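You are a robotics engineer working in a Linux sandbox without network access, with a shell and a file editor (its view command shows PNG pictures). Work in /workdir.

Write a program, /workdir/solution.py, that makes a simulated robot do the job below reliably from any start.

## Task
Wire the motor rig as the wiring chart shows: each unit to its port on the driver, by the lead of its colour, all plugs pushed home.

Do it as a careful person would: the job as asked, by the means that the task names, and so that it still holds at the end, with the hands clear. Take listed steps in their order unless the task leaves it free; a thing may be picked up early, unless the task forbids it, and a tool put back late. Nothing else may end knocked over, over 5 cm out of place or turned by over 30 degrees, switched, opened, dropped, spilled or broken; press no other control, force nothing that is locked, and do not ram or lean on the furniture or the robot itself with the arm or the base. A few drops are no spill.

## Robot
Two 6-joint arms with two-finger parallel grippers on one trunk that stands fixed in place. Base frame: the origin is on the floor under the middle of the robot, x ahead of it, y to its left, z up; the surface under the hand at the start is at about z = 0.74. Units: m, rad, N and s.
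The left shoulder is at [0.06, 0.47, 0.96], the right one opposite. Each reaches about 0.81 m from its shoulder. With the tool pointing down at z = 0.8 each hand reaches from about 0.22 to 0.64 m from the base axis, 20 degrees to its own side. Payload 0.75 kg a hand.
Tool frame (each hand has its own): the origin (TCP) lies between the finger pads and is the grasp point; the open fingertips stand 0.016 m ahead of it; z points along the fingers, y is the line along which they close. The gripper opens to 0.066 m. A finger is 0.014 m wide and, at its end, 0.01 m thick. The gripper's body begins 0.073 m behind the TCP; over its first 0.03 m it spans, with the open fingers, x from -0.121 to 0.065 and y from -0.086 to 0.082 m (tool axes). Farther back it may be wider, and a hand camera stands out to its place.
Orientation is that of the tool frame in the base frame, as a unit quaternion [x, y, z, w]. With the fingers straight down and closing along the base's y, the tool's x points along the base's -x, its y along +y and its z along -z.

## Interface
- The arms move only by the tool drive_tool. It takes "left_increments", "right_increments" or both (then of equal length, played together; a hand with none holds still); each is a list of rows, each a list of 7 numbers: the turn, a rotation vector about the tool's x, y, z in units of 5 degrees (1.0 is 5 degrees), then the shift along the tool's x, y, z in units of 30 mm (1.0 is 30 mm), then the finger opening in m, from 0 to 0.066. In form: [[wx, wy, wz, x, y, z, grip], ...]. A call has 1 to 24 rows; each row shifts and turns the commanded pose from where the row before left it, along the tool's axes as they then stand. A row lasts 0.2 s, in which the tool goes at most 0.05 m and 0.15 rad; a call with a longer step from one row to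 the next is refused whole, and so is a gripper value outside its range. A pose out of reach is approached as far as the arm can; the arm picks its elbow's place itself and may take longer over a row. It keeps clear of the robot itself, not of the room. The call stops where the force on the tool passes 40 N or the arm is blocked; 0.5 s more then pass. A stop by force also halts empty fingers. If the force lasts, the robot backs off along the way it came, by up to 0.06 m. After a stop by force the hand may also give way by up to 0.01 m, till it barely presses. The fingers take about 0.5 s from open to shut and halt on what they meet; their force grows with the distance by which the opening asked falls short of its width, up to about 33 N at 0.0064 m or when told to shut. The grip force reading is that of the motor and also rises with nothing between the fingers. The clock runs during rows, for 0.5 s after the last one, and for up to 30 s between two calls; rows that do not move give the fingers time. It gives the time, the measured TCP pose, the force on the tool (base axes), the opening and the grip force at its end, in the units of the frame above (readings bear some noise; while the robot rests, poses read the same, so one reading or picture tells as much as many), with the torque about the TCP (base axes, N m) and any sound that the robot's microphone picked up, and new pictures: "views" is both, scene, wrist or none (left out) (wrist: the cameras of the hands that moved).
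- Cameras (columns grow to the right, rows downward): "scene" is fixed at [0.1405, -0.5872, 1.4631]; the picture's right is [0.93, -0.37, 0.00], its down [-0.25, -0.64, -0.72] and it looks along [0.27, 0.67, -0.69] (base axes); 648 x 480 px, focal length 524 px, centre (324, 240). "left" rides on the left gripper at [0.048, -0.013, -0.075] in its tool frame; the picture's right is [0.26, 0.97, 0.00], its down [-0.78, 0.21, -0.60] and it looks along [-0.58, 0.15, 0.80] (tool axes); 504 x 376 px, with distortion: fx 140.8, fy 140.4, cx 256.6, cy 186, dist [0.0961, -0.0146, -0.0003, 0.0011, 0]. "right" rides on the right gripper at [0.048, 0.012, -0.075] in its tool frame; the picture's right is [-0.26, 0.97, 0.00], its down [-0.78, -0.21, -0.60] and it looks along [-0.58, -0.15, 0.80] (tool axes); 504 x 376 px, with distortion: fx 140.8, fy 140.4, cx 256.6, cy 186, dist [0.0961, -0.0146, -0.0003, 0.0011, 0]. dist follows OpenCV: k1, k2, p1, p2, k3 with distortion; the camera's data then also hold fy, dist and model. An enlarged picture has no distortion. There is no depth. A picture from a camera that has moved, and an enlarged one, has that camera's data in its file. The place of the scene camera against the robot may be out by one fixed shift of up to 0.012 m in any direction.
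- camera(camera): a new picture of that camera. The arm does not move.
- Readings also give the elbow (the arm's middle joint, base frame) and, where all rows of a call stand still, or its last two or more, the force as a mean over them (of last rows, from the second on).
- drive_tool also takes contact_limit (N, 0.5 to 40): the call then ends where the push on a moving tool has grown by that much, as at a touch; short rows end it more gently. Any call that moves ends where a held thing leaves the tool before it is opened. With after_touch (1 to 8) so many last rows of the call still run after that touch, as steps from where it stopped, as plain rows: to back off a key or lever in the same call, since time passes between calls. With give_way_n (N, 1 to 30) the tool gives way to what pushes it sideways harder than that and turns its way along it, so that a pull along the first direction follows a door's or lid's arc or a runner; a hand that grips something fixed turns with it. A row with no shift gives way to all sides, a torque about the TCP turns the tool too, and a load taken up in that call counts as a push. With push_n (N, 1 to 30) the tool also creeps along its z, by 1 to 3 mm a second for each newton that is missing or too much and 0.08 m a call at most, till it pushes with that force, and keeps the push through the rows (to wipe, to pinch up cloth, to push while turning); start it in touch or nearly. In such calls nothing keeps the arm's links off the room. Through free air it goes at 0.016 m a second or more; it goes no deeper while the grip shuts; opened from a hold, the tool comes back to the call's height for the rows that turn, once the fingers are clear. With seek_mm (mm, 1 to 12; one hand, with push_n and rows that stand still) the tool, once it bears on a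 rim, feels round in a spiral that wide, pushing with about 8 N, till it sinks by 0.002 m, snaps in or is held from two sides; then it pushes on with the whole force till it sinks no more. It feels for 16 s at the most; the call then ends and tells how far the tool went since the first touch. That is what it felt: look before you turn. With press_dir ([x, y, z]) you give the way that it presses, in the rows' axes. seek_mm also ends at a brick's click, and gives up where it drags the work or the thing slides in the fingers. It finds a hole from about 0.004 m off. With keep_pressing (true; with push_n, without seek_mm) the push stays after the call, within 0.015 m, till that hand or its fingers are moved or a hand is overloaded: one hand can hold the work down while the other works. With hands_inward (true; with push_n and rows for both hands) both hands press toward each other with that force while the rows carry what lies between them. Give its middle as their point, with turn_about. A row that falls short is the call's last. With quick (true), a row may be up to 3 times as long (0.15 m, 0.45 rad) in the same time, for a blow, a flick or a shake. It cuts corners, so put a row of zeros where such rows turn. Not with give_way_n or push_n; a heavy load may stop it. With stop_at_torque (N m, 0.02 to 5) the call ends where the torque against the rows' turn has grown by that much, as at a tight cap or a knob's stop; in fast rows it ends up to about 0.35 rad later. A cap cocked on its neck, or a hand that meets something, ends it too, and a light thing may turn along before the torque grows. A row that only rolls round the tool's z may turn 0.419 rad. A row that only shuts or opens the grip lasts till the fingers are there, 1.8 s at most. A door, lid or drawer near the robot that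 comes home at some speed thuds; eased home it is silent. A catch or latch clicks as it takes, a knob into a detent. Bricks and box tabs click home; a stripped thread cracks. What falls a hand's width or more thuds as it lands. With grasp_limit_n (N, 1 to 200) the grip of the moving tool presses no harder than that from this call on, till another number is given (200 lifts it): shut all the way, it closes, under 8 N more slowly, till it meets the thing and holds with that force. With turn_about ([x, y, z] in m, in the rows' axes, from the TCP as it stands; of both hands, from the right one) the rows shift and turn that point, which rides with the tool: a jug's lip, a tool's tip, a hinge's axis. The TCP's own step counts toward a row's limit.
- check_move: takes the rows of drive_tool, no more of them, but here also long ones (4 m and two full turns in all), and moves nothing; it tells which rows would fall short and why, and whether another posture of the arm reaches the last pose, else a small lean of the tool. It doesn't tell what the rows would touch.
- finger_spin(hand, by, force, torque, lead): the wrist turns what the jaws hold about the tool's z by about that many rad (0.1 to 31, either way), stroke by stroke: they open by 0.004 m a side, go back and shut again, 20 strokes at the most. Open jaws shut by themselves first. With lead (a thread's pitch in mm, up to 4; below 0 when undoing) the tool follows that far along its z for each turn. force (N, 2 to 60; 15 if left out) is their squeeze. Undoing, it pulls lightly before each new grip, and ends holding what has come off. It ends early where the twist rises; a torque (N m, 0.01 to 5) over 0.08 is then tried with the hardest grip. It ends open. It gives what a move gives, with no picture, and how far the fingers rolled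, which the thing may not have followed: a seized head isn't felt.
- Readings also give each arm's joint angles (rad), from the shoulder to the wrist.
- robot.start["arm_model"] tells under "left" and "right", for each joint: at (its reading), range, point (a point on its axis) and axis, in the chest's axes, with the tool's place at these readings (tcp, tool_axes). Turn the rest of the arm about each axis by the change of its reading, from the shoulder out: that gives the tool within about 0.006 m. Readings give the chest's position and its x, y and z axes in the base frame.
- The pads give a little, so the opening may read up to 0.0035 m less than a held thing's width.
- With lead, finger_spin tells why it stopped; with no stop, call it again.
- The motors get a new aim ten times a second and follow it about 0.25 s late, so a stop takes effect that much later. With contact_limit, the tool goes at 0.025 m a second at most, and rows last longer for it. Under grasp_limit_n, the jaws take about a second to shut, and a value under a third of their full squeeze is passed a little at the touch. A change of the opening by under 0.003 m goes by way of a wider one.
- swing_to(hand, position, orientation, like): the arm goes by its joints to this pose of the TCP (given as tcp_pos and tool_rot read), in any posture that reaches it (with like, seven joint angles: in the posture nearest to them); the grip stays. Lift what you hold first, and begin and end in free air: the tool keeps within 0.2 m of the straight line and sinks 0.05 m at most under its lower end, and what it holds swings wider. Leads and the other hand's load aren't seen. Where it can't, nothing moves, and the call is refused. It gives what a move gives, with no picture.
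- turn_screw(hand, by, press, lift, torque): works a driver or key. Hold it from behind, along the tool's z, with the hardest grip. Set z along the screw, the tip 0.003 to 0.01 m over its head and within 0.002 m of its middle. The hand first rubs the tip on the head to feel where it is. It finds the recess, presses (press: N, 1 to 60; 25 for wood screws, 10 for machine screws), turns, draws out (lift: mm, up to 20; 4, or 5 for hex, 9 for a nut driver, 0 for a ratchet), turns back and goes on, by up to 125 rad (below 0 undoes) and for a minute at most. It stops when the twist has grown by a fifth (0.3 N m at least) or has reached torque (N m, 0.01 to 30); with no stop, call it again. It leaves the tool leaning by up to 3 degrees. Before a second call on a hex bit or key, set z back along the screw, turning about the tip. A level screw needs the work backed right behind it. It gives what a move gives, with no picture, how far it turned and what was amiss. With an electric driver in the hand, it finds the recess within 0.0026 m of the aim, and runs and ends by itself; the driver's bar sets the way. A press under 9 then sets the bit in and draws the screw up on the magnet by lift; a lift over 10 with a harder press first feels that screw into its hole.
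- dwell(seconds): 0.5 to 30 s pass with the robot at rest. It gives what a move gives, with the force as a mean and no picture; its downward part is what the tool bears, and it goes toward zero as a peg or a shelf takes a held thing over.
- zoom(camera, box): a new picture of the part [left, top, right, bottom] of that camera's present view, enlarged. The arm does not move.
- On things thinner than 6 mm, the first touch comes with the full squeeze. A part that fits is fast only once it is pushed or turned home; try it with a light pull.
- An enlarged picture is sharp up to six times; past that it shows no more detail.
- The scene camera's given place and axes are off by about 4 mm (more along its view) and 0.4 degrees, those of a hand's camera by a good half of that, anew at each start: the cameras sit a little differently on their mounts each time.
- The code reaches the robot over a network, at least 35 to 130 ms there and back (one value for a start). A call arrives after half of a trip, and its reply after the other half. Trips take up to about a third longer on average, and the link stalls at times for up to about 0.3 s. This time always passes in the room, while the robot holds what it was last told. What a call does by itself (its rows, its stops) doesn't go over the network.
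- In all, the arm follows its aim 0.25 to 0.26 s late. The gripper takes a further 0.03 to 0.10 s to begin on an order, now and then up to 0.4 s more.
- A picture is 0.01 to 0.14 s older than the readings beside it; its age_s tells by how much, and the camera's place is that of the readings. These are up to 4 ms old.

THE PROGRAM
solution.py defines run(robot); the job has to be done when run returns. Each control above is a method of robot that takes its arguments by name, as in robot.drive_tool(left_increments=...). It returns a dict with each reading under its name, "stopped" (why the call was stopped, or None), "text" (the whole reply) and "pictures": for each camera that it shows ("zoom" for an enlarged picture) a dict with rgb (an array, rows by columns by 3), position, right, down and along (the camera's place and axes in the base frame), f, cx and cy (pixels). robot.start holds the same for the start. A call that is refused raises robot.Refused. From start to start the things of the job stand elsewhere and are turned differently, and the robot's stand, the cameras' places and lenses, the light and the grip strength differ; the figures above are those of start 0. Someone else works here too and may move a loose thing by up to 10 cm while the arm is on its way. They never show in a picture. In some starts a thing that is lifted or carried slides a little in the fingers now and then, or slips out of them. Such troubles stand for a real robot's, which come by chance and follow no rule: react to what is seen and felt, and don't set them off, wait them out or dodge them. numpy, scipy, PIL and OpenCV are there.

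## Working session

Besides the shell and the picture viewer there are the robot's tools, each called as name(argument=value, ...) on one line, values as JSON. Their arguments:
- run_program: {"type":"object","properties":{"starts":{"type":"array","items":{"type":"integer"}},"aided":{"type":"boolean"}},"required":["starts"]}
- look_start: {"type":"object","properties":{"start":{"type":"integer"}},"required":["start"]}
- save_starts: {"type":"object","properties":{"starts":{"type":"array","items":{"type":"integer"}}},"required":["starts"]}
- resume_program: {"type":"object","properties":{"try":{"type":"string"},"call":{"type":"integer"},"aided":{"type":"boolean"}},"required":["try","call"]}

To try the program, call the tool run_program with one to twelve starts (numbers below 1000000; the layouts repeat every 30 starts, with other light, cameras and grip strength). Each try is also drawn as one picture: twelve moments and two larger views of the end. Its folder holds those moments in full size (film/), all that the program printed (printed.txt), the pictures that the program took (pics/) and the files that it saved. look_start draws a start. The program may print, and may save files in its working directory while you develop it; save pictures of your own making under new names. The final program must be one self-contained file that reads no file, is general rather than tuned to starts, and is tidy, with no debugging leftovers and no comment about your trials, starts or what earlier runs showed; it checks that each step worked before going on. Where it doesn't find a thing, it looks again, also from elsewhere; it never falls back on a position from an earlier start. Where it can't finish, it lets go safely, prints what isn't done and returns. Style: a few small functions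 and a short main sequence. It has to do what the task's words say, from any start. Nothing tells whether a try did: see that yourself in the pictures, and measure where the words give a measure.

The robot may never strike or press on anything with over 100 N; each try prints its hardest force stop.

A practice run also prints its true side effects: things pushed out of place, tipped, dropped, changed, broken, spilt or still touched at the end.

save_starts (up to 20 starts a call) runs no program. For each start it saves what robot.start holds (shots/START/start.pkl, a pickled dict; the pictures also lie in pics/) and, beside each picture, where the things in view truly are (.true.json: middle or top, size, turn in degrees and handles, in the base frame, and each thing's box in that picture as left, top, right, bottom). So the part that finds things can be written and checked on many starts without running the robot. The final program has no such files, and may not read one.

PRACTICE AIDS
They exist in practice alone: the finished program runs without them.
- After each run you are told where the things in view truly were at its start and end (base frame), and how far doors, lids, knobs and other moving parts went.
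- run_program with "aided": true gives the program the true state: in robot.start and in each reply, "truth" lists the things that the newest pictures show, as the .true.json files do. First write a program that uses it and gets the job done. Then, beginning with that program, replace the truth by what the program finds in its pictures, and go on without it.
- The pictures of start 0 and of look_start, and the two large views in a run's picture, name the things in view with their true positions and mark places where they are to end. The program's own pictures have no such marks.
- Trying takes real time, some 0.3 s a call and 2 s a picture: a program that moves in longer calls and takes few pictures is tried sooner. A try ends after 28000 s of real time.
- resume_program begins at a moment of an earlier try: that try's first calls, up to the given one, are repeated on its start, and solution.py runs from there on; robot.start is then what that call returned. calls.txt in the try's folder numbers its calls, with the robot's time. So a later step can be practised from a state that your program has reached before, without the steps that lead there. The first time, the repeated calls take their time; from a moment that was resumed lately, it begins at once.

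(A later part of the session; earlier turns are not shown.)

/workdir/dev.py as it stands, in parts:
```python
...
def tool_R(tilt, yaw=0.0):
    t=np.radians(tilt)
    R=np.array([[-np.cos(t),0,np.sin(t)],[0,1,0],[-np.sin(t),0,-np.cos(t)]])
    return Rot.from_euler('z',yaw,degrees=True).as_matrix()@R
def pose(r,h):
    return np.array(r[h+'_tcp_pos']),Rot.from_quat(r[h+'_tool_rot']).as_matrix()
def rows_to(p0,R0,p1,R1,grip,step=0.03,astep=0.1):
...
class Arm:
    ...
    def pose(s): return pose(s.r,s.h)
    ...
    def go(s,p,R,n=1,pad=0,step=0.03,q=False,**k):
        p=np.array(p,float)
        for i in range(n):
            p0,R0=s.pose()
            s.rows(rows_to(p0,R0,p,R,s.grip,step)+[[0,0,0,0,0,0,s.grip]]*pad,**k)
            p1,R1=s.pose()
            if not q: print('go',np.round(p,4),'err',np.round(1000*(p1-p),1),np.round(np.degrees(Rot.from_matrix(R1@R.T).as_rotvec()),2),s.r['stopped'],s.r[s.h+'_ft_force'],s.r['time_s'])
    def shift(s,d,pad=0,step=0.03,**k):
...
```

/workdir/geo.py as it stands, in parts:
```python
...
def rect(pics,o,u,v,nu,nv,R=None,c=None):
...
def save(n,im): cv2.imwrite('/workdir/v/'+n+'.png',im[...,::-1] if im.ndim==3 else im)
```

```bash
cd /workdir && cat > kin.py <<'E'
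import numpy as np
from scipy.spatial.transform import Rotation as Rot
J6=[0,1,3,4,5,6]
class Kin:
    def __init__(s,m,chest=(0,0,0.96)):
        s.at=np.array(m['at'])[J6];s.pt=np.array(m['point'])[J6]+chest;s.ax=np.array(m['axis'])[J6];s.tcp=np.array(m['tcp'])+chest
        s.ax/=np.linalg.norm(s.ax,axis=1)[:,None]
        s.R=Rot.from_matrix(np.array(m['tool_axes']).T).as_matrix();s.range=np.array(m['range'])[J6]
    def fk(s,q):
        R=np.eye(3);t=np.zeros(3);P=[];A=[]
        for j in range(6):
            P.append(R@s.pt[j]+t);A.append(R@s.ax[j])
            Rj=Rot.from_rotvec(s.ax[j]*(q[j]-s.at[j])).as_matrix()
            t=t+R@(s.pt[j]-Rj@s.pt[j]);R=R@Rj
        p=R@s.tcp+t;A=np.array(A)
        return p,R@s.R,np.vstack([np.cross(A,p-np.array(P)).T,A.T])
    def ik(s,q,p,R):
        q=np.array(q,float)
        for i in range(20):
            p0,R0,J=s.fk(q);e=np.r_[p-p0,Rot.from_matrix(R@R0.T).as_rotvec()]
            q+=np.linalg.solve(J,e)
            if np.abs(e).max()<1e-7:break
        return q
E
python3 - <<'E'
from geo import *
from kin import *
from dev import pose
def plot(panels,name,cols=6,S=260):
    rows=(len(panels)+cols-1)//cols
    im=np.full((rows*S,cols*S,3),255,np.uint8)
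    for k,(t,x,y,xr,yr) in enumerate(panels):
        ox,oy=(k%cols)*S,(k//cols)*S
        cv2.rectangle(im,(ox,oy),(ox+S,oy+S),(0,0,0));cv2.line(im,(ox+S//2,oy),(ox+S//2,oy+S),(200,200,200));cv2.line(im,(ox,oy+S//2),(ox+S,oy+S//2),(200,200,200))
        for a,b in zip(x,y):cv2.circle(im,(int(ox+S/2*(1+np.clip(a/xr,-1,1))),int(oy+S/2*(1-np.clip(b/yr,-1,1)))),2,(255,0,0),-1)
        cv2.putText(im,t+f' x{xr} y{yr}',(ox+3,oy+12),0,0.4,(0,0,0))
    save(name,im)
P=[]
for st in (0,1):
  rec,am=pickle.load(open(f'runs/007_start{st}/rec.pkl','rb'))
  for h in('right','left'):
    K=Kin(am[h]);D=[];fe=[]
    for r in rec:
        if r['h']!=h:continue
        q=np.array(r['r'][h+'_joint angles'])[J6];p,R=pose(r['r'],h)
        p0,R0,J=K.fk(q);fe.append(np.r_[1000*(p0-p),np.degrees(Rot.from_matrix(R0@R.T).as_rotvec())])
        qm=K.ik(q,p,R);qc=K.ik(q,r['cp'],r['cR'])
        tau=J.T@np.r_[r['r'][h+'_ft_force'],r['r'][h+'_moment']]
        D.append(np.r_[qm,qc-qm,tau,r['tag']=='rand'])
    D=np.array(D);dq=np.diff(D[:,:6],axis=0);m=D[1:,18]>0
    print(st,h,'fk err',np.abs(fe).max(0))
    print(' K',[round(float(np.polyfit(D[1:,6+j][m],D[1:,12+j][m],1)[0]),1) for j in range(6)],'res mrad',[round(1000*float(np.std(D[1:,6+j][m]-np.polyval(np.polyfit(D[1:,12+j][m],D[1:,6+j][m],1),D[1:,12+j][m]))),1) for j in range(6)])
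    for j in range(6):P.append((f'{st}{h} j{j}',dq[m,j],D[1:,6+j][m],0.06,0.03))
plot(P,'a')
E
```

```text
0 right fk err [0.6733 0.7543 0.9468 0.123  0.1859 0.2089]
 K [-62.7, -32.7, -108.7, -1.1, 16.1, -0.3] res mrad [3.2, 12.0, 5.0, 8.7, 6.6, 10.2]
0 left fk err [0.5524 0.9716 0.8754 0.1483 0.1226 0.1706]
 K [-70.8, -20.7, -125.8, 2.1, 11.8, 0.7] res mrad [2.9, 13.8, 4.9, 9.9, 6.5, 8.3]
1 right fk err [0.5596 0.9127 0.8694 0.1815 0.1387 0.1748]
 K [-61.5, -32.7, -107.7, 1.1, 29.3, 0.4] res mrad [3.1, 11.1, 4.6, 8.2, 5.5, 9.5]
1 left fk err [0.6989 0.9281 0.9285 0.161  0.1456 0.1711]
 K [-99.0, -22.9, -127.6, 3.8, 10.2, 0.5] res mrad [2.7, 14.8, 5.1, 8.0, 5.8, 9.4]
```

View /workdir/v/a.png

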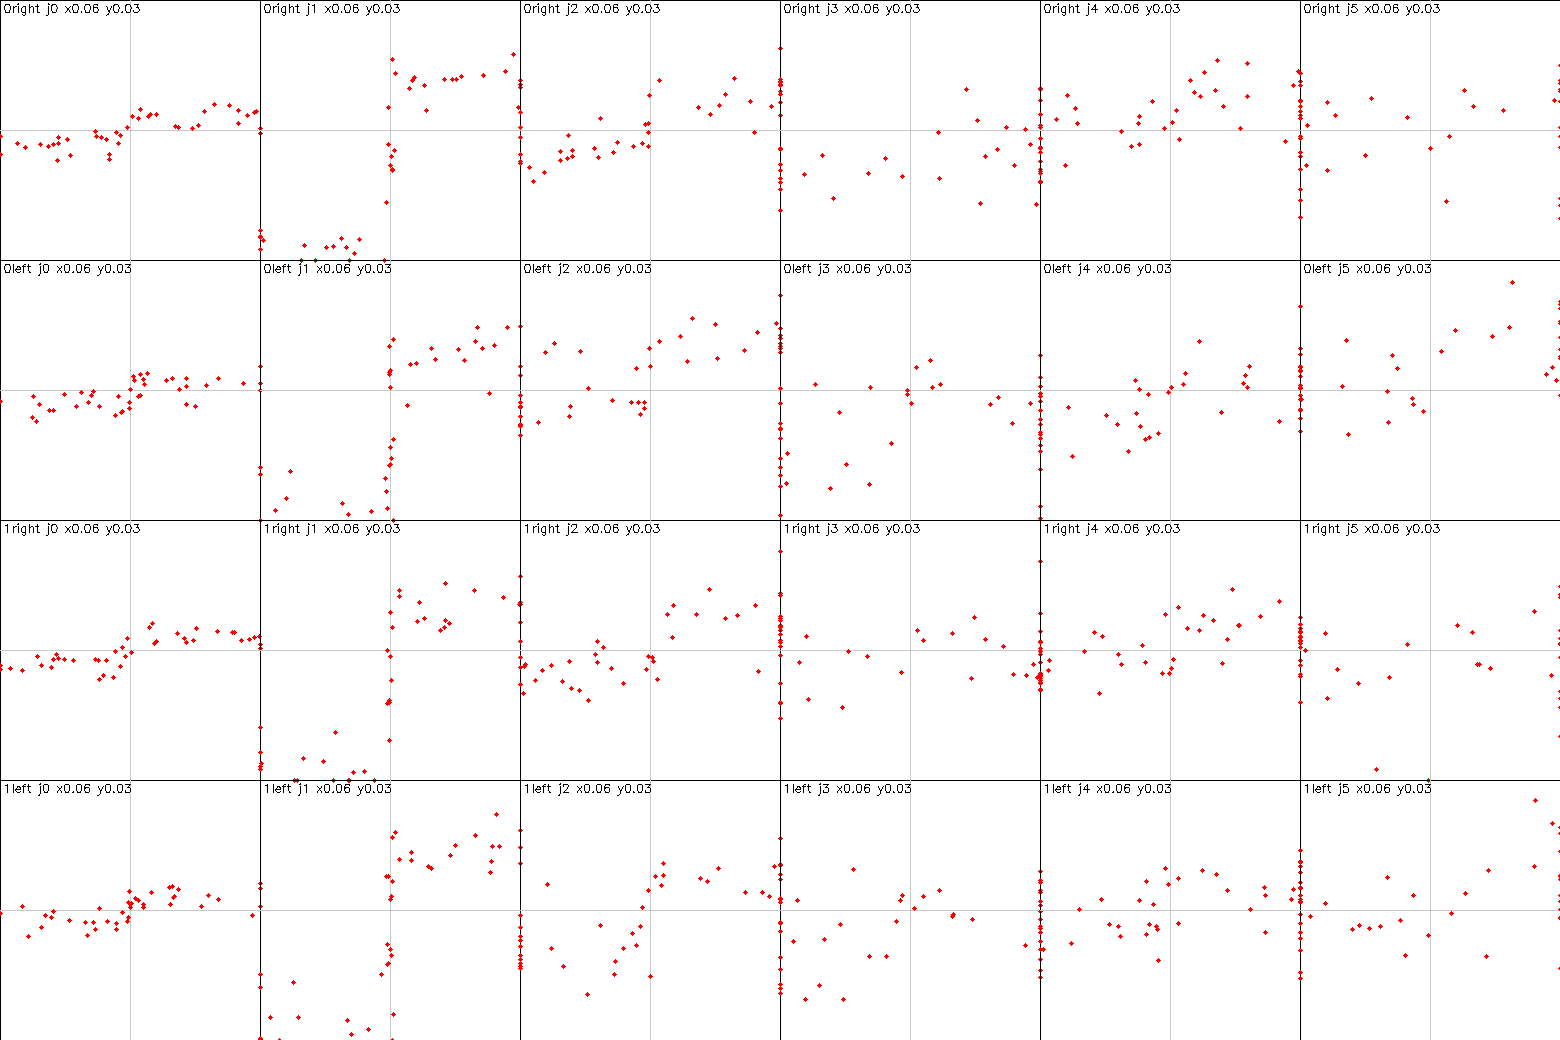

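```bash
cd /workdir && python3 - <<'E'
from geo import *
from kin import *
from dev import pose
np.set_printoptions(precision=1)
rec,am=pickle.load(open(f'runs/007_start0/rec.pkl','rb'))
h='right';K=Kin(am[h]);qp=None
for r in rec[:36]:
    if r['h']!=h:continue
    q=np.array(r['r'][h+'_joint angles'])[J6];p,R=pose(r['r'],h)
    p0,R0,J=K.fk(q)
    qm=K.ik(q,p,R);qc=K.ik(q,r['cp'],r['cR'])
    tau=J.T@np.r_[r['r'][h+'_ft_force'],r['r'][h+'_moment']]
    if qp is not None: print(r['tag'][:2],'dq',np.round(1000*(qm-qp)).astype(int),'lead',1000*(qc-qm),'tau',np.round(10*tau).astype(int))
    qp=qm
print(rec[10]['r']['text'][:1500])
E
```

```text
 dq [  56   98   97 -369  156  320] lead [ 1.5 12.3  6.2 -4.8  1.1  3.7] tau [-3 -5 -4 -2  0  0]
 dq [-385  267 -459  865 -425 -817] lead [  2.4  12.9 -10.2  -0.8   9.7   2.6] tau [-9  1 16  1 12  0]
 dq [-45 152 -71 -31 -85  21] lead [ -1.2  14.7 -12.   -5.6   5.    3.6] tau [-1  3 18  4 12  0]
ra dq [-10  25  32 -61 -62  67] lead [-5.6 11.6  5.7 -4.5 -1.9 -4. ] tau [ -2 -13 -11  -2  -2   0]
re dq [0 1 2 0 0 0] lead [-5.4 10.9  3.7 -5.  -1.9 -4.1] tau [ -3 -11  -7  -2   0   0]
ra dq [  21   16 -115   53  115  -81] lead [ 0.9 10.2 -7.2  0.1  6.8 -5.2] tau [-8  4 17  2 11  0]
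ra dq [-34 -35 112 -11 -48   9] lead [ -7.  -38.8  11.   -6.7  -8.1  -1.5] tau [ 11   3 -16  -1 -13   0]
ra dq [ 22  10  22 -49 -85 103] lead [  0.5  11.4   5.2 -10.3  -4.1   6.6] tau [ 0 -9 -2 -1  2  0]
ra dq [  -4  -20  -54   74  123 -141] lead [ -1.3 -27.2 -11.8  -1.9   5.4  -1.4] tau [-5 13  7  1  1  0]
ra dq [-11  31   0 -19 -82  57] lead [ -2.1  11.6   8.  -10.1 -10.1   6.9] tau [-1 -5 -3 -2  1  0]
re dq [-1 -1  5 -2 -6  1] lead [-1.2 12.6  2.8 -8.2 -4.   5.6] tau [-1 -4 -2 -1  1  0]
ra dq [ 29  -2 -38  13  53 -30] lead [  0.4 -30.5  -6.6  -0.6  -2.7  -5.9] tau [ 5  8 -5  1 -6  0]
ra dq [-33  -2  48  31 -44 -47] lead [ -3.1 -16.7  -0.5   2.2   4.9  -9.3] tau [  5  -2 -16  -2 -10   0]
ra dq [ 50   1 -81  -4 119  20] lead [  1.5  -9.1   0.5 -10.8  -6.2   5.5] tau [-4 11 13  3  5  0]
ra dq [ -33  -19  151  -96 -129  131] lead [ -1.8 -33.1   9.   -9.4  -5.1   9.3] tau [ 11   9 -12   0 -12   0]
ra dq [ -6   9 -38  35   3 -47] lead [-0.6  9.5 -1.2 -6.2  4.6  6.4] tau [-4 -1 15  2 10  0]
re dq [-1  1 -1  0  0 -1] lead [ 0.1  8.6  0.3 -6.6  4.5  7.5] tau [-1  0  7  2  5  0]
ra dq [  39   59 -167   48  124  -79] lead [ 5.8  5.3  4.1 -8.1  3.3  5.5] tau [-11  -2  14   0  13   0]
ra dq [-16   2 -23  66   4 -10] lead [-0.4 -4.7  2.6 -4.2 -2.3  2.8] tau [-6  3 13  1 10  0]
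ra dq [-35 -41 103 -35 -83  16] lead [ -3.3 -40.9  18.7 -15.8 -11.9   9.2] tau [ 14   4 -16   0 -14   0]
 dq [ -69 -406  555 -112 -143   64] lead [ -1.2 -28.6  13.  -17.    0.5   9.9] tau [ 10   2 -16  -1 -10   0]
 dq [ -53  134  -51 -100 -103   79] lead [ -0.2  12.2  -0.2 -25.1  -0.5  23.5] tau [-2  2 14  3  8  0]
ra dq [  4   0 -15  59   1 -68] lead [  2.6  -6.1  -2.9 -17.2   1.7  13.1] tau [-4  8 12  2  5  0]
re dq [ 0  0 -2 -2 -1  2] lead [  2.4  -6.3  -1.1 -14.8   2.8  11.1] tau [-3  6  7  1  2  0]
ra dq [   1   99  -65 -101  -18  152] lead [  3.1  10.6  -1.8 -13.8  -3.9   9. ] tau [-8 -1 11  1  9  0]
ra dq [ 46 -73  28  40 103 -44] lead [  5.6 -24.8   3.7  -4.5  11.2   3.4] tau [  3   8 -10  -2  -8  -1]
ra dq [-27  53 -55  45 -14 -57] lead [-5.9 13.5 -8.7  0.5 -3.4 -8.3] tau [-3 -3 12  2  9  0]
ra dq [  5 -58 120 -71 -62  71] lead [  4.8 -25.6   3.3 -12.1   3.7  10.8] tau [  2   5 -12  -1  -7   1]
ra dq [ -41  -14  -49  149   36 -214] lead [ -3.3 -25.3  -9.7  -7.3   7.7   2.6] tau [-3 19 10  1  0  0]
re dq [-1 -2 -2  1  0 -3] lead [ -2.1 -23.1  -8.   -8.7   7.7   5.8] tau [-5 16  7  0  0  0]
ra dq [ 12 -26  46 -75 -14 140] lead [  3.6 -26.8   6.7 -13.6   3.2  11.5] tau [  3   3 -12  -2  -7   0]
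ra dq [ -29   57   -1 -105  -72   83] lead [-2.3 17.4 -3.7 -8.   0.7 -1.5] tau [-4 -5  0  0  3  0]
ra dq [   9    3  -41  102   21 -104] lead [ 3.7 12.9 -7.  -9.6  9.   4.3] tau [ 1  1 13  2  5  0]
ra dq [ -1   1 -17  32  65 -81] lead [  0.6  -9.4  -5.2 -17.    6.7  10.2] tau [-3  4  9  1  4  0]
ra dq [  54   43   -4 -121  -23  238] lead [  3.2  12.5  -3.1 -18.5  -0.4  15. ] tau [-7 -6 12  2 10  0]
time_s: 25.1
left_tcp_pos: [0.2797, 0.4197, 1.0492]
left_tool_rot: [-0.002, 1.0, -0.003, -0.003]
left_ft_force: [1.1, -0.7, -0.8]
left_mean force: [1.43, -0.69, 0.35]
left_moment: [0.04, 0.01, 0.03]
left_opening: 0.0661
left_grasp_force: 0.0
left_joint angles: [0.218, -0.438, 0.0, 2.035, 0.007, 1.55, 0.223]
left_elbow: [-0.0112, 0.4863, 1.2552]
right_tcp_pos: [0.4798, -0.0417, 0.8002]
right_tool_rot: [0.001, 0.954, 0.01, 0.3]
right_ft_force: [0.2, 0.0, 1.0]
right_mean force: [-0.31, 0.08, 1.89]
right_moment: [-0.14, 0.0, -0.04]
right_opening: 0.011
right_grasp_force: 0.0
right_joint angles: [0.946, 0.843, 0.0, 1.257, -0.705, 0.773, 1.395]
right_elbow: [0.2163, -0.2569, 1.1174]
right joints allow a turn about the tool's z of: [1.571, -4.363]
chest position: [0.0002, -0.0, 0.9601]
chest axes: [[1.0, 0.0, 0.0], [0.0, 1.0, 0.0], [0.0, 0.0, 1.0]]
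```

```bash
cd /workdir && cat > solution.py <<'E'
import sys; sys.path.insert(0,'/workdir')
from dev import *
def run(robot):
    rng=np.random.default_rng(0)
    rec=[]
    h='right';a=Arm(robot,h)
    cp,cR=pose(robot.start,h)
    def cmd(p,R,pad=2,tag=''):
        nonlocal cp,cR
        rows=rows_to(cp,cR,np.array(p),R,a.grip)+[[0,0,0,0,0,0,a.grip]]*pad
        a.rows(rows)
        cp,cR=np.array(p,float),R
        rec.append(dict(h=h,cp=cp,cR=cR,tag=tag,rows=rows,r={k:v for k,v in a.r.items() if k not in('pictures',)}))
        if a.r['stopped']: print(a.r['stopped'])
    c=np.array([0.45,-0.12,0.83]);R0=tool_R(35)
    cmd(cp,R0);cmd(c,R0)
    for k in range(2):
      for d in ([0.03,0,0],[0,0.03,0],[0,0,0.04]):
        cmd(c+d,R0,3,'t');cmd(c,R0,3,'t');cmd(c-np.array(d)*[1,1,0.5],R0,3,'t');cmd(c,R0,3,'t')
    for ax in range(3):
        for s in (1,0,-1,0):
            cmd(c,Rot.from_rotvec(np.eye(3)[ax]*0.1*s).as_matrix()@R0,3,'r')
    for i in range(14): cmd(cp+[0,0,0.003],R0,1,'up')
    for i in range(14): cmd(cp-[0,0,0.003],R0,1,'dn')
    for i in range(10): cmd(cp+[0.003,0,0],R0,1,'fw')
    for i in range(4): cmd(cp,R0,10,'rest')
    pickle.dump((rec,robot.start['arm_model']),open('rec.pkl','wb'))
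E
```

```text
(no output)
```

run_program(starts=[0])

```text
start 0: the program ran to its end; ended at 104 s after 80 calls; force stops 0; side effects: none; picture: runs/008_start0/film.png
truly, at the start (base frame, m): red lead middle [0.305, 0.22, 0.744]; red plug middle [0.416, 0.227, 0.746], turned -97.0 degrees; red plug middle [0.41, 0.183, 0.746], turned -98.0 degrees; yellow lead middle [0.313, 0.02, 0.743]; yellow plug middle [0.423, 0.003, 0.746], turned -110.0 degrees; yellow plug middle [0.408, -0.038, 0.746], turned -110.0 degrees; blue lead middle [0.359, 0.267, 0.743]; blue plug middle [0.446, 0.337, 0.746], turned -63.0 degrees; blue plug middle [0.466, 0.298, 0.746], turned -63.0 degrees; orange lead middle [0.281, -0.262, 0.743]; orange plug middle [0.381, -0.212, 0.746], turned -75.0 degrees; orange plug middle [0.392, -0.255, 0.746], turned -75.0 degrees; white lead middle [0.339, 0.133, 0.743]; white plug middle [0.449, 0.123, 0.746], turned -106.0 degrees; white plug middle [0.437, 0.081, 0.746], turned -106.0 degrees; green lead middle [0.232, -0.102, 0.742]
truly, at the end (base frame, m): red lead middle [0.305, 0.22, 0.744]; red plug middle [0.416, 0.227, 0.746], turned -97.0 degrees; red plug middle [0.41, 0.183, 0.746], turned -98.0 degrees; yellow lead middle [0.313, 0.02, 0.743]; yellow plug middle [0.423, 0.003, 0.746], turned -110.0 degrees; yellow plug middle [0.408, -0.038, 0.746], turned -110.0 degrees; blue lead middle [0.359, 0.267, 0.743]; blue plug middle [0.446, 0.337, 0.746], turned -63.0 degrees; blue plug middle [0.466, 0.298, 0.746], turned -63.0 degrees; orange lead middle [0.281, -0.262, 0.743]; orange plug middle [0.381, -0.212, 0.746], turned -75.0 degrees; orange plug middle [0.392, -0.255, 0.746], turned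 -75.0 degrees; white lead middle [0.339, 0.133, 0.743]; white plug middle [0.449, 0.123, 0.746], turned -106.0 degrees; white plug middle [0.437, 0.081, 0.746], turned -106.0 degrees; green lead middle [0.232, -0.102, 0.742]
```

```bash
cd /workdir && cat > an1.py <<'E'
from geo import *
from kin import *
from dev import pose
import sys
rec,am=pickle.load(open(sys.argv[1]+'/rec.pkl','rb'))
h='right';K=Kin(am[h]);qp=None
f=lambda v,n=4:' '.join(f'{x:{n}.0f}' for x in v)
for r in rec:
    q=np.array(r['r'][h+'_joint angles'])[J6];p,R=pose(r['r'],h)
    p0,R0,J=K.fk(q)
    qm=K.ik(q,p,R);qc=K.ik(q,r['cp'],r['cR'])
    if qp is not None: print(r['tag'][:2],f(1000*(qm-qp)),'|',f(1000*(qc-qm),3),'|',np.round(1000*(r['cp']-p),1).tolist())
    qp=qm
E
python3 an1.py runs/008_start0
```

```text
 -400  343  300 -214 -754  141 |  -4   5   5 -18  -5  14 | [1.7, -2.3, -2.8]
t  -51   45  -86   40   -1  -89 |  -3  11  -6 -11  -1   5 | [2.6, -1.0, -3.3]
t   43  -12   83  -42   -4   89 |   5 -27   7 -16   0  14 | [0.7, 2.6, 13.0]
t   56  -46   82  -37    1   94 |   4 -26  10 -18   4  15 | [0.5, 0.4, 11.2]
t  -48   10  -80   34    4  -89 |  -3   9   5 -13  -4   9 | [0.7, -2.7, -5.2]
t   37   64 -114   36   56  -13 |  -1   8  -2  -2   2  -7 | [0.3, -1.2, -3.8]
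t  -34  -23  110  -41  -57   22 |  -7 -31   9  -8  -3   1 | [3.8, -1.2, 14.0]
t  -43  -58  109  -50  -59   29 |  -8 -31  10  -9  -4  -0 | [3.6, -1.9, 13.0]
t   38   15  -91   44   51  -22 |  -1  12  -8  -2   5  -6 | [1.5, -0.3, -3.4]
t    1  -38  -23   86   75 -110 |  -2 -27  -9  -4   1  -6 | [4.5, 3.3, 16.8]
t    0   34   11  -80  -67  102 |  -2  16   4  -9  -4   2 | [-0.4, -2.9, -8.9]
t   -1   40    8  -47  -35   59 |  -1  18   1  -9  -0   2 | [-0.5, -2.8, -9.2]
t    1    1   -1   41   24  -52 |  -2 -25  -4  -2   7  -5 | [3.8, 1.5, 13.9]
t  -49   10  -88   50    5 -101 |  -4  16 -11  -6   5  -3 | [3.1, -1.5, -4.7]
t   41   -6   77  -39   -2   87 |   5 -28   8 -13   4  10 | [0.1, 2.0, 13.0]
t   60  -47   83  -41    8   97 |   0 -26  10 -11   0   7 | [0.9, 0.0, 10.8]
t  -55    5  -67   29   -5  -86 |   0  14  -8  -1   1  -2 | [0.7, 0.7, -4.6]
t   34   67 -122   46   56  -28 |   6  10  -6  -0   8  -4 | [-1.9, 1.4, -3.6]
t  -32  -23  105  -40  -53   23 |  -2 -30   9  -8  -2   4 | [2.0, 0.3, 13.5]
t  -42  -62  113  -49  -61   28 |  -3 -26   6  -9   0   3 | [2.9, -0.3, 11.9]
t   38   18  -98   45   54  -24 |   3  14  -6  -4   6  -1 | [-0.4, 0.2, -5.1]
t    3  -38  -17   84   72 -104 |   0 -25 -13  -3   5  -6 | [4.3, 4.1, 16.8]
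t    3   40    2  -78  -61  102 |  -3  12   9 -10  -5   1 | [-0.9, -3.7, -8.4]
t   -0   40    6  -45  -31   57 |  -2  14   8 -11  -5   3 | [-1.0, -3.7, -8.9]
t    0   -4    3   38   21  -52 |  -3 -24  -0  -3   6  -4 | [3.2, 0.5, 12.4]
r  -23  -30   54  -13 -107   55 |  -3 -24   7 -16  -3  14 | [3.1, 0.0, 11.5]
r   17    0  -47   15  107  -60 |   3   6  -8  -5   5   0 | [0.5, 1.6, -0.5]
r   21   27  -68   22  117  -66 |   4  15  -4 -14   2   4 | [-0.3, 0.7, -5.3]
r  -16    0   54  -12 -111   54 |  -2 -21   6 -14  -1  12 | [2.5, 0.1, 10.0]
r  -28   -0  -46  195   36 -194 |  -3 -14  -5  -6   2   3 | [4.1, 1.0, 9.0]
r   23   -2   51 -206  -43  207 |   3 -19   1  -3   5  -1 | [0.4, 1.8, 9.5]
r   29   -1   48 -219   -8  221 |   3 -16   3  -0   4  -2 | [-0.3, 1.2, 7.4]
r  -23    1  -39  218   10 -219 |  -3 -19  -8  -2   3  -2 | [4.5, 2.8, 12.4]
r  -13  -11   25  -10  -73  -72 |  -7 -30   8  -1  -5 -11 | [3.1, -0.9, 13.0]
r    9   -1  -25    8   70   71 |   1  -8  -8  -1   5  -2 | [2.0, 2.3, 6.3]
r   11    3  -49   24   82   63 |   4  13  -5  -9   5   7 | [-0.6, 0.6, -4.8]
r   -6    0   30  -13  -65  -66 |  -5 -11  12 -12 -11   2 | [1.4, -1.8, 3.1]
up   -2   -1    3   -1   -4   -5 |  -3 -16   8  -4  -2  -1 | [1.2, -1.3, 6.2]
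up   -1    1   -1   10    4  -12 |  -2 -23   8  -8  -1   2 | [1.8, -0.6, 9.9]
up   -0   -0   -0   10    7  -10 |  -2 -28   7 -11  -2   4 | [2.7, 0.6, 13.3]
up    1   -6    1    1    4   -3 |  -3 -28   5  -6  -2  -2 | [2.8, 0.6, 13.3]
up   -0   -7   -1    7    6  -10 |  -3 -26   4  -7  -2  -0 | [2.7, 0.7, 12.8]
up    0   -6    3    4    2   -6 |  -3 -26  -0  -4   1  -3 | [3.3, 1.2, 13.8]
up   -0   -3   -1    9    7  -11 |  -2 -29  -1  -7  -1  -0 | [3.7, 2.0, 15.5]
up    0   -6   -1    6    8   -6 |  -3 -28  -2  -6  -3  -3 | [3.9, 2.5, 15.4]
up   -0   -7   -1    7    3   -8 |  -2 -27  -3  -6  -1  -3 | [3.9, 2.3, 15.2]
up   -0   -6   -1    5    6  -10 |  -2 -27  -3  -5  -2  -1 | [3.9, 2.6, 15.3]
up    0   -7   -1    6    6   -6 |  -2 -25  -5  -5  -3  -3 | [4.1, 2.9, 15.0]
up   -0   -6   -1    5    4   -9 |  -2 -25  -6  -4  -1  -2 | [4.1, 3.0, 15.2]
up    0   -5   -2    5    6   -5 |  -2 -25  -7  -4  -1  -5 | [4.2, 3.1, 15.5]
up    1   -4   -2    4    6   -8 |  -3 -27  -7  -2  -2  -5 | [4.3, 3.1, 16.1]
dn   -0   -1   -1    2   -0    0 |  -2 -21  -4  -9  -7   2 | [4.1, 2.8, 12.6]
dn   -1   -0   -2   -4   -5    5 |  -2 -15   0 -11  -8   5 | [3.0, 1.7, 8.7]
dn   -0   -1    1   -8   -6   12 |  -2  -9   2  -9  -8   1 | [2.0, 1.0, 4.9]
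dn   -0   -0   -0   -4   -7    2 |  -1  -3   4 -11  -7   7 | [1.2, -0.2, 1.4]
dn    1    0    1   -9   -6   14 |  -2   2   5  -8  -7   1 | [0.5, -1.2, -2.1]
dn    0   -0    2   -7   -4    9 |  -2   8   6  -7  -8   0 | [0.1, -1.7, -5.4]
dn   -0    2   -1   -1   -2    4 |  -2  12   8 -12 -11   5 | [-0.1, -2.1, -7.6]
dn   -1    4   -0   -5   -8    5 |  -1  13  10 -13  -8   8 | [-0.9, -3.0, -8.9]
dn    0    6    2  -10   -6   11 |  -2  13   9 -10  -7   6 | [-1.1, -3.0, -9.0]
dn    0    8   -0   -6   -5    9 |  -2  12  11 -10  -7   5 | [-1.3, -3.4, -8.6]
dn   -0    4    2   -6   -5    7 |  -2  13  10 -11  -8   7 | [-1.2, -3.2, -9.2]
dn    0    7    1   -7   -4   13 |  -2  12  11 -11  -9   2 | [-1.3, -3.2, -8.9]
dn   -0    4    3   -6   -5    8 |  -2  14   9 -11  -9   3 | [-1.1, -2.9, -9.3]
dn   -1    6    1   -3   -4    2 |  -1  14  10 -15 -10   9 | [-1.1, -2.6, -9.2]
fw   -0    6    1   -7   -2    5 |  -6  13  -1  -4  -8  -6 | [1.7, -1.9, -6.2]
fw   -7    5   -6    4   -1  -15 |  -4  13  -4  -3  -8  -1 | [1.7, -0.4, -5.2]
fw   -4    4   -8    4    1   -8 |  -6  14  -5  -3  -9  -3 | [2.4, -0.7, -5.4]
fw   -6    6   -9    3   -3   -7 |  -5  13  -6  -2  -6  -6 | [2.1, -0.6, -4.9]
fw   -6    6  -11   10    0  -17 |  -4  12  -4  -7  -5   1 | [2.0, -0.8, -4.6]
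fw   -4    6  -13    6    2  -11 |  -5  11  -1  -8  -7   2 | [2.0, -1.6, -4.7]
fw   -5    2   -6    4   -2   -8 |  -5  14  -5  -7  -5  -0 | [2.4, -1.3, -5.3]
fw   -5    5   -9    4    2  -10 |  -4  14  -6  -6  -6  -0 | [2.4, -0.7, -5.2]
fw   -5    6  -10    6   -0  -12 |  -5  14  -6  -7  -5   2 | [2.5, -0.9, -5.0]
fw   -5    6  -12    7   -1  -10 |  -4  13  -3  -9  -3   2 | [2.1, -1.8, -5.3]
re   -0    2   -4    1    2   -0 |  -4  11   1 -10  -5   2 | [1.4, -2.2, -5.6]
re   -0    1   -1    0   -0   -1 |  -4  11   2 -10  -5   3 | [1.1, -2.2, -5.5]
re   -1    0    0   -0   -1   -2 |  -3  10   2 -10  -4   5 | [0.9, -2.1, -5.3]
re    0    2   -2   -0    3    1 |  -3   9   4 -10  -7   3 | [0.7, -2.0, -5.1]
```

```bash
cd /workdir && python3 - <<'E'
from geo import *
ims=[]
for st,h,idx in((0,'right',(0,2,3)),(1,'left',(2,3,5)),(1,'right',(6,20,40))):
    L=pickle.load(open(f'runs/007_start{st}/{h}_log.pkl','rb'))
    ims.append(np.hstack([L[i]['pic']['rgb'][::-1,::-1] for i in idx]))
save('a',np.vstack(ims))
E
```

```text
(no output)
```

View /workdir/v/a.png

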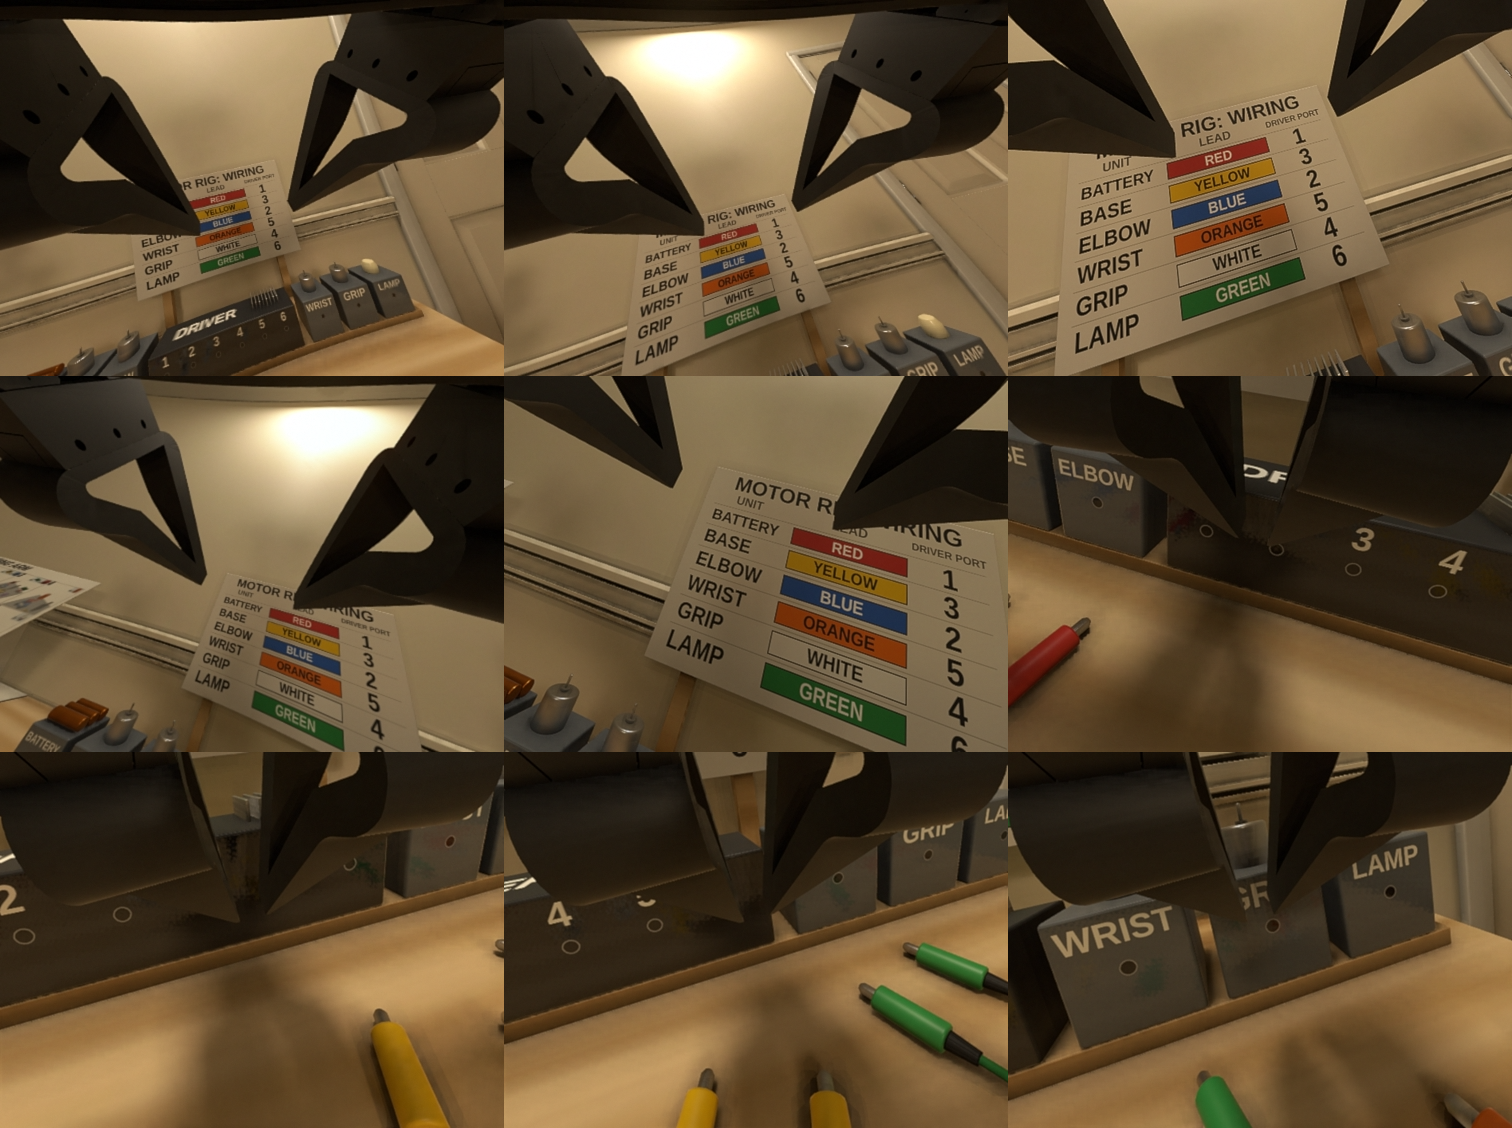

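```bash
cd /workdir && cat > t_driver.py <<'E'
from geo import *
def word(text,w,h,stroke,pad):
    im=np.zeros((200,160*len(text)),np.uint8)
    cv2.putText(im,text,(20,160),cv2.FONT_HERSHEY_SIMPLEX,5,255,stroke)
    x,y,a,b=cv2.boundingRect(im)
    return np.pad(cv2.resize(im[y:y+b,x:x+a].astype(np.float32),(round(w),round(h)),interpolation=cv2.INTER_AREA),pad)
out=[];res=[]
for s in range(30):
    d=pickle.load(open(f'shots/{s}/start.pkl','rb'));p=d['pictures']['scene']
    best=(0,)
    for yaw in np.arange(-12,13,1.):
        Rz=Rot.from_euler('z',yaw,degrees=True).as_matrix()
        o=np.array([0.55,0.05,0.812])+Rz@[0.15,0.25,0]
        im=rect([p],o,Rz@[0,-0.001,0],Rz@[-0.001,0,0],500,300)
        g=cv2.GaussianBlur(im[...,1].astype(np.float32),(0,0),1.2)
        t=cv2.GaussianBlur(word('DRIVER',111,21,22,6),(0,0),1.5)
        r=cv2.matchTemplate(g,t,cv2.TM_CCOEFF_NORMED);_,m,_,l=cv2.minMaxLoc(r)
        if m>best[0]:best=(m,yaw,o+Rz@[-(l[1]+t.shape[0]/2)*1e-3-0.029,-(l[0]+t.shape[1]/2)*1e-3-0.041,0])
    P=[t['centre'] for c in('scene','left','right') for t in json.load(open(f'shots/{s}/pics/000_{c}.true.json'))['things'] if 'plug' in t['name']]
    P=np.array(P)
    print(s,round(best[0],2),best[1],np.round(best[2][:2],3),'plugs x',P[:,0].min(),P[:,0].max(),'y',P[:,1].min(),P[:,1].max(),'z',P[:,2].min(),P[:,2].max(),'hands',d['left_tcp_pos'],d['right_tcp_pos'],d['chest position'][2],d['arm_model']['left']['point'][1])
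E
python3 t_driver.py
```

```text
0 0.96 0.0 [0.528 0.025] plugs x 0.381 0.466 y -0.255 0.337 z 0.746 0.746 hands [0.3425, 0.2393, 1.0699] [0.2824, -0.0672, 1.0772] 0.9601 [0.06, 0.47, 0.0]
1 0.63 -1.0 [ 0.394 -0.111] plugs x 0.378 0.455 y -0.345 0.267 z 0.746 0.746 hands [0.3303, 0.1282, 0.9932] [0.3254, -0.1396, 1.0239] 0.96 [0.06, 0.47, 0.0]
2 0.95 0.0 [0.516 0.019] plugs x 0.394 0.472 y -0.302 0.365 z 0.746 0.746 hands [0.3024, 0.1849, 1.1066] [0.3475, -0.067, 1.0244] 0.96 [0.06, 0.47, 0.0]
3 0.93 0.0 [0.484 0.041] plugs x 0.281 0.42 y -0.249 0.236 z 0.746 0.746 hands [0.2888, 0.2055, 1.121] [0.2864, -0.0438, 1.0391] 0.96 [0.06, 0.47, 0.0]
4 0.94 0.0 [ 0.527 -0.144] plugs x 0.342 0.445 y -0.433 0.19 z 0.746 0.746 hands [0.348, 0.0653, 1.0317] [0.3826, -0.2445, 1.0375] 0.9599 [0.06, 0.47, 0.0]
5 0.58 -5.0 [ 0.538 -0.11 ] plugs x 0.306 0.423 y -0.298 0.241 z 0.746 0.746 hands [0.315, 0.1627, 1.0416] [0.284, -0.0608, 1.077] 0.96 [0.06, 0.47, 0.0]
6 0.95 0.0 [ 0.526 -0.062] plugs x 0.351 0.44 y -0.424 0.255 z 0.746 0.746 hands [0.3443, 0.0818, 1.0141] [0.2623, -0.1238, 1.0866] 0.9599 [0.06, 0.47, 0.0]
7 0.94 0.0 [0.523 0.021] plugs x 0.327 0.451 y -0.273 0.322 z 0.746 0.746 hands [0.397, 0.3073, 1.0814] [0.3409, -0.0951, 0.9932] 0.9599 [0.06, 0.47, 0.0]
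8 0.65 -1.0 [0.407 0.097] plugs x 0.381 0.476 y -0.273 0.348 z 0.746 0.746 hands [0.307, 0.1778, 1.0966] [0.3401, -0.0982, 1.023] 0.9601 [0.06, 0.47, 0.0]
9 0.82 0.0 [ 0.489 -0.064] plugs x 0.278 0.404 y -0.299 0.247 z 0.746 0.746 hands [0.3276, 0.1344, 0.9939] [0.333, -0.1206, 0.9944] 0.9599 [0.06, 0.47, 0.0]
10 0.95 0.0 [ 0.523 -0.032] plugs x 0.354 0.476 y -0.356 0.298 z 0.746 0.746 hands [0.3178, 0.1568, 1.0392] [0.2784, -0.0815, 1.0609] 0.9599 [0.06, 0.47, 0.0]
11 0.95 -1.0 [ 0.522 -0.084] plugs x 0.369 0.461 y -0.336 0.238 z 0.746 0.746 hands [0.3371, 0.1105, 1.0483] [0.3808, -0.1734, 0.9939] 0.96 [0.06, 0.47, 0.0]
12 0.94 0.0 [ 0.528 -0.024] plugs x 0.361 0.473 y -0.245 0.189 z 0.746 0.746 hands [0.3205, 0.1507, 1.0534] [0.3359, -0.1124, 1.0416] 0.96 [0.06, 0.47, 0.0]
13 0.96 0.0 [ 0.517 -0.027] plugs x 0.369 0.465 y -0.369 0.281 z 0.746 0.746 hands [0.3293, 0.1307, 0.9941] [0.3303, -0.1273, 0.9943] 0.9598 [0.06, 0.47, 0.0]
14 0.96 0.0 [ 0.522 -0.026] plugs x 0.396 0.476 y -0.324 0.268 z 0.746 0.746 hands [0.3256, 0.1399, 0.9941] [0.2639, -0.1208, 1.0764] 0.96 [0.06, 0.47, 0.0]
15 0.82 0.0 [ 0.477 -0.008] plugs x 0.256 0.387 y -0.296 0.252 z 0.746 0.746 hands [0.3261, 0.1379, 1.0242] [0.3817, -0.1715, 0.9931] 0.9598 [0.06, 0.47, 0.0]
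16 0.94 0.0 [ 0.527 -0.122] plugs x 0.39 0.461 y -0.428 0.175 z 0.746 0.746 hands [0.283, 0.0645, 1.0726] [0.3152, -0.1627, 1.0841] 0.9601 [0.06, 0.47, 0.0]
17 0.88 0.0 [ 0.517 -0.03 ] plugs x 0.329 0.471 y -0.354 0.208 z 0.746 0.746 hands [0.263, 0.1225, 1.0784] [0.3225, -0.1463, 1.0233] 0.9602 [0.06, 0.47, 0.0]
18 0.93 0.0 [ 0.526 -0.021] plugs x 0.328 0.458 y -0.307 0.235 z 0.746 0.746 hands [0.3613, 0.212, 1.0423] [0.2779, -0.0831, 1.0596] 0.9599 [0.06, 0.47, 0.0]
19 0.94 0.0 [0.473 0.051] plugs x 0.361 0.419 y -0.219 0.386 z 0.746 0.746 hands [0.3803, 0.376, 1.0809] [0.3526, -0.0317, 0.9927] 0.9601 [0.06, 0.47, 0.0]
20 0.96 0.0 [ 0.521 -0.039] plugs x 0.325 0.444 y -0.313 0.221 z 0.746 0.746 hands [0.3157, 0.1593, 1.03] [0.2754, -0.0917, 1.0755] 0.96 [0.06, 0.47, 0.0]
21 0.96 1.0 [0.47  0.025] plugs x 0.324 0.384 y -0.308 0.322 z 0.746 0.746 hands [0.3026, 0.1848, 1.0956] [0.3399, -0.0968, 0.9928] 0.9601 [0.06, 0.47, 0.0]
22 0.86 0.0 [ 0.516 -0.046] plugs x 0.353 0.469 y -0.342 0.254 z 0.746 0.746 hands [0.3065, 0.178, 1.086] [0.3775, -0.1802, 0.9937] 0.9601 [0.06, 0.47, 0.0]
23 0.96 0.0 [ 0.522 -0.128] plugs x 0.336 0.476 y -0.404 0.166 z 0.746 0.746 hands [0.3426, 0.0893, 0.9931] [0.3607, -0.2117, 1.0467] 0.9602 [0.06, 0.47, 0.0]
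24 0.95 0.0 [ 0.526 -0.017] plugs x 0.388 0.445 y -0.346 0.242 z 0.746 0.746 hands [0.3095, 0.1728, 1.0793] [0.3382, -0.104, 0.993] 0.9601 [0.06, 0.47, 0.0]
25 0.96 0.0 [ 0.519 -0.023] plugs x 0.343 0.461 y -0.328 0.139 z 0.746 0.746 hands [0.332, 0.1231, 1.0463] [0.3357, -0.1126, 1.0473] 0.9601 [0.06, 0.47, 0.0]
26 0.96 0.0 [0.476 0.019] plugs x 0.277 0.396 y -0.262 0.311 z 0.746 0.746 hands [0.349, 0.2839, 1.1206] [0.3416, -0.0909, 0.9925] 0.9599 [0.06, 0.47, 0.0]
27 0.59 0.0 [ 0.41  -0.172] plugs x 0.366 0.438 y -0.303 0.318 z 0.746 0.746 hands [0.2876, 0.2076, 1.1245] [0.3308, -0.1251, 0.9941] 0.9599 [0.06, 0.47, 0.0]
28 0.95 0.0 [ 0.516 -0.09 ] plugs x 0.318 0.418 y -0.347 0.237 z 0.746 0.746 hands [0.3421, 0.0915, 1.0144] [0.3092, -0.1731, 1.0851] 0.9599 [0.06, 0.47, 0.0]
29 0.96 0.0 [ 0.524 -0.04 ] plugs x 0.357 0.475 y -0.338 0.237 z 0.746 0.746 hands [0.3158, 0.1606, 1.0828] [0.3284, -0.1327, 0.9939] 0.96 [0.06, 0.47, 0.0]
```

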